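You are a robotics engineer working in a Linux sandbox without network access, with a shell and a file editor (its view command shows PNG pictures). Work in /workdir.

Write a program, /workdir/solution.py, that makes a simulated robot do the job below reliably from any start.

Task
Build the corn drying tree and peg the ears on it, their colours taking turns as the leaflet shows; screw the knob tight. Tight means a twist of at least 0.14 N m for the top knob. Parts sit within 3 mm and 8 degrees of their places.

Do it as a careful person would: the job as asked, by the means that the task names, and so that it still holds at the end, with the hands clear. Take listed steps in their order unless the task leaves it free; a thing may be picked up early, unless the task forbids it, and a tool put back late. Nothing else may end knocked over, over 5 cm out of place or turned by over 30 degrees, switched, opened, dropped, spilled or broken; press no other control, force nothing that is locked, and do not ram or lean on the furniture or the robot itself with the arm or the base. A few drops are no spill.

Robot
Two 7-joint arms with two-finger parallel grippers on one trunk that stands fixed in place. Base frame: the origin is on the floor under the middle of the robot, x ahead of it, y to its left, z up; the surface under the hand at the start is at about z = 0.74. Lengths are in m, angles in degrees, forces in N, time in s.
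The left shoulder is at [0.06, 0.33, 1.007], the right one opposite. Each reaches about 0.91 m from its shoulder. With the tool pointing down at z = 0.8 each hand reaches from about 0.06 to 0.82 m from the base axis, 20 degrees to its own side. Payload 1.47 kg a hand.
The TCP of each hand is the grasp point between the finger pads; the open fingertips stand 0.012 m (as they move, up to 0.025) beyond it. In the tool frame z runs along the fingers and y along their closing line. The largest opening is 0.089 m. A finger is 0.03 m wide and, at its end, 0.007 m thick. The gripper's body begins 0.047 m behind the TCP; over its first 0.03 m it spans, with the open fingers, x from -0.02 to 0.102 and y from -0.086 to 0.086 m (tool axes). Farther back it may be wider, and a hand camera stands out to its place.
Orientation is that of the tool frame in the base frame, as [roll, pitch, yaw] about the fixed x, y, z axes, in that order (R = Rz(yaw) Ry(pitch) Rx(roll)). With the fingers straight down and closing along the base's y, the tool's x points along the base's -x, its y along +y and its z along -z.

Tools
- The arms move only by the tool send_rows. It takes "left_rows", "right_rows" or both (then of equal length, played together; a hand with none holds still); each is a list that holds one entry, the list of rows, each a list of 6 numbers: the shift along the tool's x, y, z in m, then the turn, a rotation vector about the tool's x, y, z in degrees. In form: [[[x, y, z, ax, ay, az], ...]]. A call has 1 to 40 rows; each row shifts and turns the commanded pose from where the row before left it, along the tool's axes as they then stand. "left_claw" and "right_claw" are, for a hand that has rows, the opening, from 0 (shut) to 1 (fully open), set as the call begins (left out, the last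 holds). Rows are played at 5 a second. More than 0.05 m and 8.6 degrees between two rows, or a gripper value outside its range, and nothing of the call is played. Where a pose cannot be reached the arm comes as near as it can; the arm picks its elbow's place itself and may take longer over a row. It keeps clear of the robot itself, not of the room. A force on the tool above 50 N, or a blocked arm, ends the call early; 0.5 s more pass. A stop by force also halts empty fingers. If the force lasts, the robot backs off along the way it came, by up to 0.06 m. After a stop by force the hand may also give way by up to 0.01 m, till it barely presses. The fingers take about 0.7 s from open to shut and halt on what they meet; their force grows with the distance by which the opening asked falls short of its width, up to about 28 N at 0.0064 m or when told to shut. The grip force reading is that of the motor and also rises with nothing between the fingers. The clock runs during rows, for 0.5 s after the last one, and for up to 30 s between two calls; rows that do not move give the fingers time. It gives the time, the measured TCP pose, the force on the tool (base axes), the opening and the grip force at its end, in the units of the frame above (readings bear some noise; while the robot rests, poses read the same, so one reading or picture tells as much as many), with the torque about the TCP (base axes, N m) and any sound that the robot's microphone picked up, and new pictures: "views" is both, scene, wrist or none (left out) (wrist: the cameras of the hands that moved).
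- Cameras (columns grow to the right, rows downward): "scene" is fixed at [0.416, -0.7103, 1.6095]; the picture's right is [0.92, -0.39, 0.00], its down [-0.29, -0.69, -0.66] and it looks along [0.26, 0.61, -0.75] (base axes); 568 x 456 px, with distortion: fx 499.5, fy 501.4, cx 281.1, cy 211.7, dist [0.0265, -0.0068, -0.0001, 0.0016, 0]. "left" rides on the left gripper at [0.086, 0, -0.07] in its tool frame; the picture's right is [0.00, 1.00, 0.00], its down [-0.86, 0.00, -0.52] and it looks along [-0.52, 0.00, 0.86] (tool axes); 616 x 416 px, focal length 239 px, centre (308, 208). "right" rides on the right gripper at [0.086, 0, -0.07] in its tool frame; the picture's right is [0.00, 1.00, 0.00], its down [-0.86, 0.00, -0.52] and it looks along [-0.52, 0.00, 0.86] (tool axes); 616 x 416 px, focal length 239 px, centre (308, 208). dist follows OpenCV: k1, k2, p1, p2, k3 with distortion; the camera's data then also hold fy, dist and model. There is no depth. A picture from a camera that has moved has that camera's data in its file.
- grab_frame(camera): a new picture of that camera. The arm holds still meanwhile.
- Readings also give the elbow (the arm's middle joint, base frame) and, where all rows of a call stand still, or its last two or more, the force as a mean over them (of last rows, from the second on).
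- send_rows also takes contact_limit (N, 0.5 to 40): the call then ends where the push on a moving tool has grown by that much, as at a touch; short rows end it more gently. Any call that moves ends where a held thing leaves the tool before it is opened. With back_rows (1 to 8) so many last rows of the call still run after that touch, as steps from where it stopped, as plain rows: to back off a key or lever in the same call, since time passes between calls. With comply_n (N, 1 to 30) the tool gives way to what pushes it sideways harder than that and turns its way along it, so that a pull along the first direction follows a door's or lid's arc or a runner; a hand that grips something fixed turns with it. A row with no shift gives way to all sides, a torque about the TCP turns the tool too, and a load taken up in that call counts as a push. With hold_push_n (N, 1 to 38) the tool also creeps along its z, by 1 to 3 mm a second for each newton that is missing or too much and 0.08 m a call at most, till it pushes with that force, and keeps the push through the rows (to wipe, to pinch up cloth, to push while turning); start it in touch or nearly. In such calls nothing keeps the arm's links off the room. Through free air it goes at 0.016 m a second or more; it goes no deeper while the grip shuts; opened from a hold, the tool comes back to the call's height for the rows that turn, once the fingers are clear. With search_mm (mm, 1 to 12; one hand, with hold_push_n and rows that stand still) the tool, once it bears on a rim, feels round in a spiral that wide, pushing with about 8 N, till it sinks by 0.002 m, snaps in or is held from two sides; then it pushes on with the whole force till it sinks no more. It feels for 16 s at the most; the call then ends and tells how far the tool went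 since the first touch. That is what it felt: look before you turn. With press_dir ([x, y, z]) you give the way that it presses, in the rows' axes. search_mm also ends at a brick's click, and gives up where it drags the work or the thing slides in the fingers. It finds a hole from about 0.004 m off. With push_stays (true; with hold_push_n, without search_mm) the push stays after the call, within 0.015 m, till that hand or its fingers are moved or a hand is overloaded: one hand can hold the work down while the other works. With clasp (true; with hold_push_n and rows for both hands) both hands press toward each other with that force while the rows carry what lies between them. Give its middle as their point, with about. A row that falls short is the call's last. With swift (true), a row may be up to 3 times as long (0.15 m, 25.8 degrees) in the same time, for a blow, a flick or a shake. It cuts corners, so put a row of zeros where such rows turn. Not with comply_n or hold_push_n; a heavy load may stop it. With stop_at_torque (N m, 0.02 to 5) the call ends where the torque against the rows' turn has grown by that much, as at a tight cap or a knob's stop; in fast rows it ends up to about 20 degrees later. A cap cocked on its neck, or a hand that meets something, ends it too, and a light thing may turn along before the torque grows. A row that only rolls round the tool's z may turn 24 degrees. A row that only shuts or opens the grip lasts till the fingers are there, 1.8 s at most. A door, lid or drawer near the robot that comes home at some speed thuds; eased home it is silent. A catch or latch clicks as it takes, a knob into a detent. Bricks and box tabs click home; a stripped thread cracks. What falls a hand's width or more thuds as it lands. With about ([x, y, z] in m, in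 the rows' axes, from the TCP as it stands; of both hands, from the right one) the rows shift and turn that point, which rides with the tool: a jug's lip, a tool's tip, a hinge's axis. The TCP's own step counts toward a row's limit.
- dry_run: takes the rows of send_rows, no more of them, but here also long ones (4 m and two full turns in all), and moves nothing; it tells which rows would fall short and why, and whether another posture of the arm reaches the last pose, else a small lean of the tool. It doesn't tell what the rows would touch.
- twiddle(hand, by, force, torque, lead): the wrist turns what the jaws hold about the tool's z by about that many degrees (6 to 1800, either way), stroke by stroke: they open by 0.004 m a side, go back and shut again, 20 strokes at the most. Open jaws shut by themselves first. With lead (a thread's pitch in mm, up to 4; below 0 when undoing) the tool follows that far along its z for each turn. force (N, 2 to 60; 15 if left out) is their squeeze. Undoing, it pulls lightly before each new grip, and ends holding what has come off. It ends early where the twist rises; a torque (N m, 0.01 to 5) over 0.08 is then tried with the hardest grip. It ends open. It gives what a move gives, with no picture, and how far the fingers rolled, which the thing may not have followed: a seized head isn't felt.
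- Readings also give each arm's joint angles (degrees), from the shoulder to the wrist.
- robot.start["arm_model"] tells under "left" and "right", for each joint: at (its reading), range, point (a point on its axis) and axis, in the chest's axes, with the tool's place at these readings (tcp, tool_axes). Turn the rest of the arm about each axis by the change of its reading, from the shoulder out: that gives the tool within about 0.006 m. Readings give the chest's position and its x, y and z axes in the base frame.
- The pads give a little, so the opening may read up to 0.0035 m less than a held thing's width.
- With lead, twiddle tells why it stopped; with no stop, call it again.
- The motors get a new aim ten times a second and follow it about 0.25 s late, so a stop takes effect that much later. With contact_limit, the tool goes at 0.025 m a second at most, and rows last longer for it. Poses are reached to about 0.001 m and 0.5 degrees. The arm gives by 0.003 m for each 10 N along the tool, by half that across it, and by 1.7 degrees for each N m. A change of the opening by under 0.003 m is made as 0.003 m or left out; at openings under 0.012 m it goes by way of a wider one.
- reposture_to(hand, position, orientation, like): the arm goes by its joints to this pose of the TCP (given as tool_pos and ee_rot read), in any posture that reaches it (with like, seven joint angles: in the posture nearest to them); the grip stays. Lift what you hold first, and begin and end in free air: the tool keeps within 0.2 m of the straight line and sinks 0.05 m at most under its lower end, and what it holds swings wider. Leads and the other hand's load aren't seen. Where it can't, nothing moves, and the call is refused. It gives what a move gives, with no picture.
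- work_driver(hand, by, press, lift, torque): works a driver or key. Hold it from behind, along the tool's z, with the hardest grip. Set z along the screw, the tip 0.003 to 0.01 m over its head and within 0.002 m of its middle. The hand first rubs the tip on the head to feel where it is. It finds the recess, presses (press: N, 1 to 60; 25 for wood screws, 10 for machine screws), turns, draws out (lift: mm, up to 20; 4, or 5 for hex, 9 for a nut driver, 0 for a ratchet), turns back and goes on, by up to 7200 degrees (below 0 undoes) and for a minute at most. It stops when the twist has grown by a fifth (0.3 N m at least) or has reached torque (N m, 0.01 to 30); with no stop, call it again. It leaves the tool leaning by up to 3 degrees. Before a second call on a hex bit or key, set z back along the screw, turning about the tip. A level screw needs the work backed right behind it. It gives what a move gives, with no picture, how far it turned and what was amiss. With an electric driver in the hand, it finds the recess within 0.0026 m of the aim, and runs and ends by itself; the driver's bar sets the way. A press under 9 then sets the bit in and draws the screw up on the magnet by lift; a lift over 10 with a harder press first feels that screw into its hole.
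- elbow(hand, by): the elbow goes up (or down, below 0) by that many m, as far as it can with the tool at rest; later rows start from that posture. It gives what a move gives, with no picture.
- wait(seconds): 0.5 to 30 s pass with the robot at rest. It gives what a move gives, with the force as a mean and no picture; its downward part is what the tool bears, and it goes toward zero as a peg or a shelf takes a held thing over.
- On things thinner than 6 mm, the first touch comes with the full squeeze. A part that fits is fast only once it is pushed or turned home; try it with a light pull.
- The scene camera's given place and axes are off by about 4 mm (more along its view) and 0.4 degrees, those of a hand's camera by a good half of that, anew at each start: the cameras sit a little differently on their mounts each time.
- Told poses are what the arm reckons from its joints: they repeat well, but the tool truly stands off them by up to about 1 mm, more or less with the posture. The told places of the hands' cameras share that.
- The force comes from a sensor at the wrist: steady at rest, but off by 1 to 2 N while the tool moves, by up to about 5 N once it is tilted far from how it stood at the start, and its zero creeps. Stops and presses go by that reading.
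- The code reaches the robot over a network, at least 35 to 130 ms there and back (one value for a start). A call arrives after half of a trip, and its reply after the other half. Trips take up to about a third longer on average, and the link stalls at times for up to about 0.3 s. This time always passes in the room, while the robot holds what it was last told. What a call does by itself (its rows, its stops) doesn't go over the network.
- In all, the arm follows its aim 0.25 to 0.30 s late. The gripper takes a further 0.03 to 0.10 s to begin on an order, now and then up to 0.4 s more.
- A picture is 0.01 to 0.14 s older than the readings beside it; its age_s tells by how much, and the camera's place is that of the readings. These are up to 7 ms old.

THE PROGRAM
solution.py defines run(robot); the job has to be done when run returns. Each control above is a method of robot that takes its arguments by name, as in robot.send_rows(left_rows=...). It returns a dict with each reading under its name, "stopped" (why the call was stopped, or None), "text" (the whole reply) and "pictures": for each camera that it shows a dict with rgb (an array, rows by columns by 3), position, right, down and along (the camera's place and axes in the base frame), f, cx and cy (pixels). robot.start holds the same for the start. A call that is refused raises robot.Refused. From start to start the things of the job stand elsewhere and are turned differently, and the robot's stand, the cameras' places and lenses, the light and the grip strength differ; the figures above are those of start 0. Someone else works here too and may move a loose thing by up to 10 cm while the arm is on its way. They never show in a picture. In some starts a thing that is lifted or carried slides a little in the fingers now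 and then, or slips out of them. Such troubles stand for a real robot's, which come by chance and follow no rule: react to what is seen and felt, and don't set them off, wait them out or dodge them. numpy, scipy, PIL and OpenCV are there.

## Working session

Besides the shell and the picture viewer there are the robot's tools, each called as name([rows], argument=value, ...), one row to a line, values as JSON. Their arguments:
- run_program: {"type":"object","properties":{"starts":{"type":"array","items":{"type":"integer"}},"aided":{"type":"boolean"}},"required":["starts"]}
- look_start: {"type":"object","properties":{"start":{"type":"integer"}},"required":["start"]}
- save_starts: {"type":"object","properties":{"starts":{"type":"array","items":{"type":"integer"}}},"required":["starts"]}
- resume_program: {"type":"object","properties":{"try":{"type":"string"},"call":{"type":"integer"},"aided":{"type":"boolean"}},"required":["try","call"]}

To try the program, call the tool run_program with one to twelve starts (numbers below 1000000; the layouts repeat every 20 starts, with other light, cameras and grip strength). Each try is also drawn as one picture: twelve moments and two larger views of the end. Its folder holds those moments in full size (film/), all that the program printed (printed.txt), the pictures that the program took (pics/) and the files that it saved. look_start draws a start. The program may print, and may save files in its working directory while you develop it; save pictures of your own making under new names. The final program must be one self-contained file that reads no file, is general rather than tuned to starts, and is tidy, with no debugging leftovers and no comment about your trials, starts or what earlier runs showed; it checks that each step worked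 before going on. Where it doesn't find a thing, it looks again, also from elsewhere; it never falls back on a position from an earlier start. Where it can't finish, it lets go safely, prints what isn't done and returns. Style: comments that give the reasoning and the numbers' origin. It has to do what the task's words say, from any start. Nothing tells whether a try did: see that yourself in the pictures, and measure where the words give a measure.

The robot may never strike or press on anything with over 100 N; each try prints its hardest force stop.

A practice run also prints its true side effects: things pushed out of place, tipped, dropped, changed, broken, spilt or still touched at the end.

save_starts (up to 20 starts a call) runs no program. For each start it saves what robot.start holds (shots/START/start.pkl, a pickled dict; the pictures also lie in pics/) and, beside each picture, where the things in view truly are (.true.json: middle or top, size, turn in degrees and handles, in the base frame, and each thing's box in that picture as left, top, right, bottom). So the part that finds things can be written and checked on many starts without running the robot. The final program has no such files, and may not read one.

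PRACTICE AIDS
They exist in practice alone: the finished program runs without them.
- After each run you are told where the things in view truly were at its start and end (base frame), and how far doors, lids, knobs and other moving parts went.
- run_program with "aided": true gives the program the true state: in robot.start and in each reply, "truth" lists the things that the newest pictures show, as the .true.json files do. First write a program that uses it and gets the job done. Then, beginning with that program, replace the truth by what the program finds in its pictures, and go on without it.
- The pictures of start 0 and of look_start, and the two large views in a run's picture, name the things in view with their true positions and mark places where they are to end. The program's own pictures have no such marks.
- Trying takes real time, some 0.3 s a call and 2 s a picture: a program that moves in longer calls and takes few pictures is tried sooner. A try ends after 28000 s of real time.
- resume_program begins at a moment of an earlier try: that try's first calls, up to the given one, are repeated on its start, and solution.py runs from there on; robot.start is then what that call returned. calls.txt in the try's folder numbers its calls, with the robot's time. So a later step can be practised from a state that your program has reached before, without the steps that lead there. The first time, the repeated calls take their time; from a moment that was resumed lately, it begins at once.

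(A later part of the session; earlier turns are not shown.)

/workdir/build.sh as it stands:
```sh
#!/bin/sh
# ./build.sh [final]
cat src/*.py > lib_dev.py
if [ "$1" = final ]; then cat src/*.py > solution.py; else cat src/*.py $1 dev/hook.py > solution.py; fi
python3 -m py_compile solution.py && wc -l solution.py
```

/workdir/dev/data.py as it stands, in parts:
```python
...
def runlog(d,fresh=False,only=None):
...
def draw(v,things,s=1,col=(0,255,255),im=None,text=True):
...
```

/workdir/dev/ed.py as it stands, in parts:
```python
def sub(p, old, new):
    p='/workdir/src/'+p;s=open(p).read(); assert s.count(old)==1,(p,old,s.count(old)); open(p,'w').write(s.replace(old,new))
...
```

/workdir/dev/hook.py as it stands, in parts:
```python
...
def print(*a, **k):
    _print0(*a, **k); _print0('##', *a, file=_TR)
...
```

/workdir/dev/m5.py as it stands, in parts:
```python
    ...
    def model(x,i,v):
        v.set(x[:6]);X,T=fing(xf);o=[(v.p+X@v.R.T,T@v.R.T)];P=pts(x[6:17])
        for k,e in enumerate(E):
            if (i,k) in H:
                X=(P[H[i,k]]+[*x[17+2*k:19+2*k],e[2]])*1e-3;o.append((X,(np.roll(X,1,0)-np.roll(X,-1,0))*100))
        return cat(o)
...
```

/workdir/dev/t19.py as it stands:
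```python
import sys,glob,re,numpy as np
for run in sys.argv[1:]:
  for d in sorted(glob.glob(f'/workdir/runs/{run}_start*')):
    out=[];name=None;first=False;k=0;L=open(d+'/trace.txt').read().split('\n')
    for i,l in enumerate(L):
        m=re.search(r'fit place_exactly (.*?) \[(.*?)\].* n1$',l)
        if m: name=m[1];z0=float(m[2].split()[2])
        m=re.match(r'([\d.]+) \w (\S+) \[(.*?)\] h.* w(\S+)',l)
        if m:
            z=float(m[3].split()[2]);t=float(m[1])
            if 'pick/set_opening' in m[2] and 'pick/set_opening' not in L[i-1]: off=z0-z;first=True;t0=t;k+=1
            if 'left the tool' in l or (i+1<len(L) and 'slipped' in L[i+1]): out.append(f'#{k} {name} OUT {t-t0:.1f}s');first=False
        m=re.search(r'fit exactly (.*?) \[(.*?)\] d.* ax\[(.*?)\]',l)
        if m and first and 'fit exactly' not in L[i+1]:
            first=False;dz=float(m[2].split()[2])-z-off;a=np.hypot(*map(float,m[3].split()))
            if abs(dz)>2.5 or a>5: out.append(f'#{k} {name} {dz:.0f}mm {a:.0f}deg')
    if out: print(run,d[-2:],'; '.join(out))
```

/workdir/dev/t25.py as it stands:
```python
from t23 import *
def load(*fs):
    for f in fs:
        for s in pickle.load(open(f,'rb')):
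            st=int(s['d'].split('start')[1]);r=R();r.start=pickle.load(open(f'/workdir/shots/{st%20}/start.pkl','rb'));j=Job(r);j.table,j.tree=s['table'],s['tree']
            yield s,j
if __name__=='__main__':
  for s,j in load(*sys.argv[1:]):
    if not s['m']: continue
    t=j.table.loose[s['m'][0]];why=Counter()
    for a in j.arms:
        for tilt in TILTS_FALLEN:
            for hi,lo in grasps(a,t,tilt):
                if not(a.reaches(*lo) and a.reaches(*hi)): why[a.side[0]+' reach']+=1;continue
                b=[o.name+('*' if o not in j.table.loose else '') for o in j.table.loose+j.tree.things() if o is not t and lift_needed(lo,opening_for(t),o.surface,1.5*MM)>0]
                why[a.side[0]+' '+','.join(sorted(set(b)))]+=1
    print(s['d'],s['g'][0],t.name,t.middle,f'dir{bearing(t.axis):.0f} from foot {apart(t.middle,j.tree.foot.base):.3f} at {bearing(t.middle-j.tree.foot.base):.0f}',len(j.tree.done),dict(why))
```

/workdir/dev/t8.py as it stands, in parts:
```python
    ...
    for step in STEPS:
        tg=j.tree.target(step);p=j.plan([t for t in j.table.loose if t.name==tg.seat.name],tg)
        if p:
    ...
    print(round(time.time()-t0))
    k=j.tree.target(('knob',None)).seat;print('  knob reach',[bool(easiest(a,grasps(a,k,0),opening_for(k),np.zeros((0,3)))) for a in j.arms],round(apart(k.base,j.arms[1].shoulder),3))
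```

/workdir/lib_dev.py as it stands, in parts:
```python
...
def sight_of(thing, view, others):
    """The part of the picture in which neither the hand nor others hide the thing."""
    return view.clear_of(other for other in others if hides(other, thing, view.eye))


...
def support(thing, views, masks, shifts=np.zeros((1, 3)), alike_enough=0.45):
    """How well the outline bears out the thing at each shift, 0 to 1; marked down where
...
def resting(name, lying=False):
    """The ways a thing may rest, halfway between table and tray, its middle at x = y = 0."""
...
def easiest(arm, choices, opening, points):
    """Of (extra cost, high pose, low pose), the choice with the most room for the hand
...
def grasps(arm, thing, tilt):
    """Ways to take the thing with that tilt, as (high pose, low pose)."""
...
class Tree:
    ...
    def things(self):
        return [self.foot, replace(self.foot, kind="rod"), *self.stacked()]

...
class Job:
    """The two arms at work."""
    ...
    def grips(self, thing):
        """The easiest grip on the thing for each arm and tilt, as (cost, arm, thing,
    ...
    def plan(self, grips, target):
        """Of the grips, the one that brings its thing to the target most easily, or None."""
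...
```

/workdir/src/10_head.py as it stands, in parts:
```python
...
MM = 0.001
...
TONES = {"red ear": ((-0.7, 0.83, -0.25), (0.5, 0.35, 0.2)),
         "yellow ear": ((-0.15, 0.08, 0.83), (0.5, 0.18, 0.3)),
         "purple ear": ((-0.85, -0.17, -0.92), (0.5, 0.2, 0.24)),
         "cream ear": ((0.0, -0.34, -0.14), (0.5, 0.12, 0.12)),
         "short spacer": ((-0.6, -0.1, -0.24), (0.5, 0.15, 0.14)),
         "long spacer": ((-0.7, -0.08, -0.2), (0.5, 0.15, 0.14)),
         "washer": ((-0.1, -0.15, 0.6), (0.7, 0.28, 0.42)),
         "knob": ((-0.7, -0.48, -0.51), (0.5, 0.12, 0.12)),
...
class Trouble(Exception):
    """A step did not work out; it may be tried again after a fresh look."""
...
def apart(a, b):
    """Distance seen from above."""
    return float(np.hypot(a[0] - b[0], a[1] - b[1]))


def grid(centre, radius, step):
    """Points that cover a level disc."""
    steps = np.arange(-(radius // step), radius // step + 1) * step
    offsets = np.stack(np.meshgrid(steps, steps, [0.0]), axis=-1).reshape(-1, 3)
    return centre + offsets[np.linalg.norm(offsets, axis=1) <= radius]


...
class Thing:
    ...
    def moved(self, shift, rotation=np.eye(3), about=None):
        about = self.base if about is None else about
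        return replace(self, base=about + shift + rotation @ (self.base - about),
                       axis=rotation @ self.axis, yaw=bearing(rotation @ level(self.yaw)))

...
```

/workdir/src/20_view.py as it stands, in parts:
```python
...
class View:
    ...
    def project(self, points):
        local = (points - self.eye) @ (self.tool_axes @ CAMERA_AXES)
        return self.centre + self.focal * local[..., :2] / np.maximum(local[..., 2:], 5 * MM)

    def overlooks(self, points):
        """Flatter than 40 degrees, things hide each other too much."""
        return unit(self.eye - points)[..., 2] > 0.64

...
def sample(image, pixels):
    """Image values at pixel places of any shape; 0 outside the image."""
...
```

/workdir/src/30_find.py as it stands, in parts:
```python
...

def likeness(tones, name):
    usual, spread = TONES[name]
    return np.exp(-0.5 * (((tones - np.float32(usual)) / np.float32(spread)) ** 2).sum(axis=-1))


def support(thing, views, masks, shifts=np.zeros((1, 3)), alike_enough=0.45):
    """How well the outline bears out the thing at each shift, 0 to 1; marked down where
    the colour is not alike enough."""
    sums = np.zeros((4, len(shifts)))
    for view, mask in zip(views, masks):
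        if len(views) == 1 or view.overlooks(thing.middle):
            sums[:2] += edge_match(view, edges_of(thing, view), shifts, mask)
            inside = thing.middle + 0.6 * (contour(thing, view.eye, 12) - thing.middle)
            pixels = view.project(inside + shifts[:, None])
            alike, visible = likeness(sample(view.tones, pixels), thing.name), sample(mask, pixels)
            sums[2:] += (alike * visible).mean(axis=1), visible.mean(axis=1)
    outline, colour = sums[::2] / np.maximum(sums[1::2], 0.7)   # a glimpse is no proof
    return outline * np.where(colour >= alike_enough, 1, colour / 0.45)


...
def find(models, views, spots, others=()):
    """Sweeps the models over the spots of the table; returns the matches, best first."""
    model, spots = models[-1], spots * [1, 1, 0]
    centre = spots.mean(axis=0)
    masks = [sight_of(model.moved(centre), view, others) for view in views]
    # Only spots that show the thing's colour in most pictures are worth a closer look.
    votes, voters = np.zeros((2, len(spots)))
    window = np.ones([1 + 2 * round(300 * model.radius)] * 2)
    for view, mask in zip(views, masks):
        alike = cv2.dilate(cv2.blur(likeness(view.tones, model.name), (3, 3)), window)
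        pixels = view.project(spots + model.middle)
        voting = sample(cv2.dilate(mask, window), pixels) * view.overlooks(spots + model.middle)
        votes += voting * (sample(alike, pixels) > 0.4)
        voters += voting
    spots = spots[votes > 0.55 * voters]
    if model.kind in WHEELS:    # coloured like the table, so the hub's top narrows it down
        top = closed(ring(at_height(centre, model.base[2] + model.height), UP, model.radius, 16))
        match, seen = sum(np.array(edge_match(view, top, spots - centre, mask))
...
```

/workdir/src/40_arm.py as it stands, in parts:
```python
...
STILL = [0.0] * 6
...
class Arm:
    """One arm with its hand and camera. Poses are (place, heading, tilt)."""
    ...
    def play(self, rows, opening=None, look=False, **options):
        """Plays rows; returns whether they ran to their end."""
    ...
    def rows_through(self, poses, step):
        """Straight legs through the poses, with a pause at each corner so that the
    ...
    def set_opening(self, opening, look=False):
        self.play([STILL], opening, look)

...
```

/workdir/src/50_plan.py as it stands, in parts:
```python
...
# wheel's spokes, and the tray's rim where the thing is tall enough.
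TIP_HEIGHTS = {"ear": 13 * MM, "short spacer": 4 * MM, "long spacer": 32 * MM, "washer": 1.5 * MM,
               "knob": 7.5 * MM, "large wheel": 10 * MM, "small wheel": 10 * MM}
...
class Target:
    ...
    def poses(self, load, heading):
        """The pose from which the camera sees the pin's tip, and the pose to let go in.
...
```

```bash
cd /workdir/dev && python3 t19.py 007 008 010 011 2>&1 | cut -c1-300
```

```text
007 t0 #1 short spacer -2mm 6deg
007 29 #0 None OUT -812.4s
008 21 #1 short spacer -5mm 1deg; #17 purple ear -4mm 2deg
008 22 #1 short spacer -4mm 1deg
008 24 #1 short spacer -4mm 1deg
008 25 #1 short spacer -5mm 1deg; #2 short spacer -6mm 2deg; #3 short spacer -5mm 3deg
008 26 #1 short spacer -5mm 1deg; #2 short spacer -5mm 1deg
008 30 #1 short spacer -4mm 2deg; #11 long spacer OUT 1.7s; #12 long spacer -15mm 1deg
008 31 #2 short spacer -3mm 1deg
008 37 #3 yellow ear -3mm 1deg
010 32 #9 red ear -4mm 0deg
010 33 #3 yellow ear 3mm 1deg; #13 washer -7mm 4deg
010 35 #2 large wheel OUT 2.2s; #3 large wheel 5mm 1deg
010 49 #12 small wheel -4mm 0deg
010 51 #19 cream ear -1mm 5deg
010 59 #10 red ear -3mm 3deg; #12 small wheel -7mm 0deg; #15 purple ear -3mm 0deg
011 61 #15 purple ear 5mm 3deg; #17 purple ear -3mm 1deg
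011 63 #8 red ear -3mm 4deg
011 65 #1 short spacer OUT 16.0s; #1 short spacer OUT 17.1s; #17 washer OUT 1.3s; #26 cream ear -17mm 2deg
011 69 #1 short spacer -3mm 1deg; #7 yellow ear -15mm 2deg; #13 long spacer OUT 1.5s; #16 small wheel OUT 2.4s; #17 small wheel 5mm 1deg; #27 cream ear -19mm 0deg
011 74 #1 short spacer OUT 2.6s
011 77 #1 short spacer -4mm 1deg; #11 long spacer -18mm 2deg
```

```bash
cd /workdir/dev && cat > t26.py <<'EOF'
from t25 import *
for s,j in load('/tmp/s2.pkl'):
    if 'spacer' not in s['truth']['name']: continue
    print(s['truth']);V=[v for v in runlog(s['d'],only=s['g'][:6]) if v];c=np.array(s['truth']['centre'])
    ms=[m.moved(c-m.middle) for m in resting('short spacer',True)];masks=[sight_of(ms[0],v,j.tree.things()) for v in V];sh=grid(np.zeros(3),.005,.001)
    sc=[support(m,V,masks,sh,0) for m in ms];k=int(np.argmax([x.max() for x in sc]));m=ms[k].moved(sh[np.argmax(sc[k])]);print([round(x.max(),2) for x in sc[:12]],support(m,V,masks))
    ims=[]
    for v,mask in zip(V,masks):
        p=v.project(c);print(v.overlooks(c),p,support(m,[v],[mask],alike_enough=0),sample(v.tones,p[None]))
        im=draw(v,[m],4,text=False);x,y=(p*4).astype(int)
        if 150<x<2300 and 150<y<1500: ims.append(im[y-150:y+150,x-150:x+150])
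    Image.fromarray(np.hstack(ims)).save('/workdir/v/a.png')
EOF
python3 t26.py
```

```text
{'name': 'short spacer', 'centre': [0.58, 0.196, 0.753], 'size': [0.026, 0.026, 0.02], 'yaw': -155.0, 'tilt': 90, 'foot_top_z': [0.736, 0.77]}
[np.float64(0.33), np.float64(0.55), np.float64(0.6), np.float64(0.5), np.float64(0.35), np.float64(0.36), np.float64(0.44), np.float64(0.59), np.float64(0.62), np.float64(0.44), np.float64(0.34), np.float64(0.33)] [0.231]
True [219.678 137.741] [0.679] [[-0.219  0.049 -0.174]]
True [371.29  245.694] [0.44] [[-0.389  0.098 -0.125]]
True [381.868 -10.455] [0.164] [[0. 0. 0.]]
True [121.389 138.667] [0.745] [[-0.495  0.086 -0.135]]
False [ -1.482 248.32 ] [0.549] [[0. 0. 0.]]
False [-119.157  -11.325] [0.] [[0. 0. 0.]]
```

View /workdir/v/a.png

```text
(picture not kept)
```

```bash
cd /workdir && cat dev/ed.py && cat > /tmp/e.py <<'EOF'
import sys;sys.path.insert(0,'dev')
from ed import *
sub('src/10_head.py','''         "washer": ((-0.1''','''         "lying spacer": ((-0.45, 0.04, -0.16), (0.3, 0.16, 0.14)),     # its side is lit
         "washer": ((-0.1''')
sub('src/30_find.py','''def likeness(tones, name):
    usual, spread = TONES[name]
''','''def likeness(tones, thing):
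    usual, spread = TONES["lying spacer" if thing.lying and "spacer" in thing.kind else thing.name]
''')
sub('src/30_find.py','pixels), thing.name), sample','pixels), thing), sample')
sub('src/30_find.py','likeness(view.tones, model.name)','likeness(view.tones, model)')
sub('src/50_plan.py','"long spacer": 32 * MM','"long spacer": 17 * MM')
EOF
python3 /tmp/e.py; cat > dev/drop.py <<'EOF'


# ---- dev: open the fingers on the way, to practise the recovery ----
_move0 = Arm.move; _rng = []; _dropped = Counter()
P_DROP = {'short spacer': .7, 'long spacer': .7, 'washer': .7, 'knob': .9, 'large wheel': .4, 'small wheel': .4}
SKIP_EARS = True
def _move1(s, *poses, step=0.04, **o):
    import sys
    if not _rng: _rng.append(np.random.default_rng(int(abs(s.robot.start['left_tool_pos'][0]) * 1e4)))
    r = _rng[0]; f = sys._getframe(1); names = []
    while f: names.append(f.f_code.co_name); f = f.f_back
    if s.load and names[0] == 'go' and 'set_down' not in names and apart(s.place, poses[-1][0]) > 0.05 \
            and _dropped[s.load.thing.name] < 1:
        _dropped[s.load.thing.name] += 1
        if r.random() < P_DROP.get(s.load.thing.kind, 0):
            rows = s.rows_through(poses, step); k = r.integers(3, min(len(rows), 11) + 1)
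            s.play(rows[:k]); s.play(rows[k:k + 2] + [STILL], s.opening + 4 * MM); print('DROP', s.load.thing.name, s.place.round(2), s.reply['time']); s.set_opening(0)
            raise Trouble('dev')
    return _move0(s, *poses, step=step, **o)
Arm.move = _move1
TRIES = 3
if SKIP_EARS:
    _insist0 = Job.insist
    Job.insist = lambda s, step: step[1] is not None or _insist0(s, step)
EOF
./build.sh dev/drop.py; grep -n "long spacer\": 17\|lying spacer" src/*.py | cut -c1-80
```

```text
def sub(p, old, new):
    p='/workdir/src/'+p;s=open(p).read(); assert s.count(old)==1,(p,old,s.count(old)); open(p,'w').write(s.replace(old,new))
def between(p,a,b,new):
    p='/workdir/src/'+p;s=open(p).read(); i=s.index(a); j=s.index(b,i) if b else len(s); open(p,'w').write(s[:i]+new+s[j:])
1657 solution.pyTraceback (most recent call last):
  File "/tmp/e.py", line 3, in <module>
    sub('src/10_head.py','''         "washer": ((-0.1''','''         "lying spacer": ((-0.45, 0.04, -0.16), (0.3, 0.16, 0.14)),     # its side is lit
    ~~~^^^^^^^^^^^^^^^^^^^^^^^^^^^^^^^^^^^^^^^^^^^^^^^^^^^^^^^^^^^^^^^^^^^^^^^^^^^^^^^^^^^^^^^^^^^^^^^^^^^^^^^^^^^^^^^^^^^^^^^^^^^^^^^^^^^^^^^^^^^^^^
             "washer": ((-0.1''')
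             ^^^^^^^^^^^^^^^^^^^^
  File "/workdir/dev/ed.py", line 2, in sub
    p='/workdir/src/'+p;s=open(p).read(); assert s.count(old)==1,(p,old,s.count(old)); open(p,'w').write(s.replace(old,new))
                          ~~~~^^^
FileNotFoundError: [Errno 2] No such file or directory: '/workdir/src/src/10_head.py'
```

```bash
cd /workdir && sed -i "s#sub('src/#sub('#" /tmp/e.py && python3 /tmp/e.py && ./build.sh dev/drop.py; grep -n "long spacer\": 17\|lying spacer" src/*.py | cut -c1-80; cd dev; python3 - <<'EOF'
s=open('t8.py').read()
s=s.replace("p=j.plan([t for t in j.table.loose if t.name==tg.seat.name],tg)","p=j.plan([g for t in j.table.loose if t.name==tg.seat.name for g in j.grips(t)],tg)")
s=s.replace("easiest(a,grasps(a,k,0),","easiest(a,[(0,*g) for g in grasps(a,k,0)],")
open('t8.py','w').write(s)
EOF
(python3 t23.py 011_start74 > /tmp/a.txt 2>&1 & python3 t8.py 011_start60 > /tmp/b.txt 2>&1; wait); cat /tmp/a.txt /tmp/b.txt
```

```text
1658 solution.py
src/10_head.py:65:         "lying spacer": ((-0.45, 0.04, -0.16), (0.3, 0.16, 0.
src/30_find.py:57:    usual, spread = TONES["lying spacer" if thing.lying and "s
src/50_plan.py:7:TIP_HEIGHTS = {"ear": 13 * MM, "short spacer": 4 * MM, "long sp
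011_start74 rounds 1 [0.589 0.015 0.74 ] 20 35.6 s; area [ 0.305 -0.698] [1.292 0.688] min (np.float64(0.85), 'washer')
  10 short spacer [0.58, 0.196, 0.753] 90 short -> d[ 0. -2.  1.] lean82 s0.66 l h28 t46 stand[0.57 0.15] 1s
011_start60 rounds 1 [ 0.616 -0.099  0.74 ] 20 19.2 s; area [ 0.367 -0.698] [1.297 0.625] min (np.float64(0.85), 'cream ear')
  better None 0.2
 sho r h45 t0>h20 c0.5 | lar r h-1 t0>h20 c0.5 | yel l h-25 t24>h-30 c1.4 | yel l h5 t0>h-40 c0.5 | yel l h-25 t0>h-30 c0.5 | yel l h-15 t24>h-40 c1.0 | red l h65 t12>h-30 c0.8 | red l h-25 t12>h-50 c0.6 | red l h-35 t0>h0 c0.6 | red r h35 t12>h20 c0.6 | lon r h-25 t0>h20 c0.5 | sma r h-16 t0>h15 c0.5 | was r h55 t0>h20 c0.5 | kno r h35 t0>h20 c0.5 | pur l h-35 t24>h-20 c1.2 | pur l h-5 t0>h-40 c0.9 | pur l h35 t24>h-10 c1.2 | cre l h-25 t12>h-30 c2.3 | cre l h5 t0>h-50 c1.8 | cre l h25 t24>h-30 c1.7 |13
  knob reach [False, True] 0.602
```

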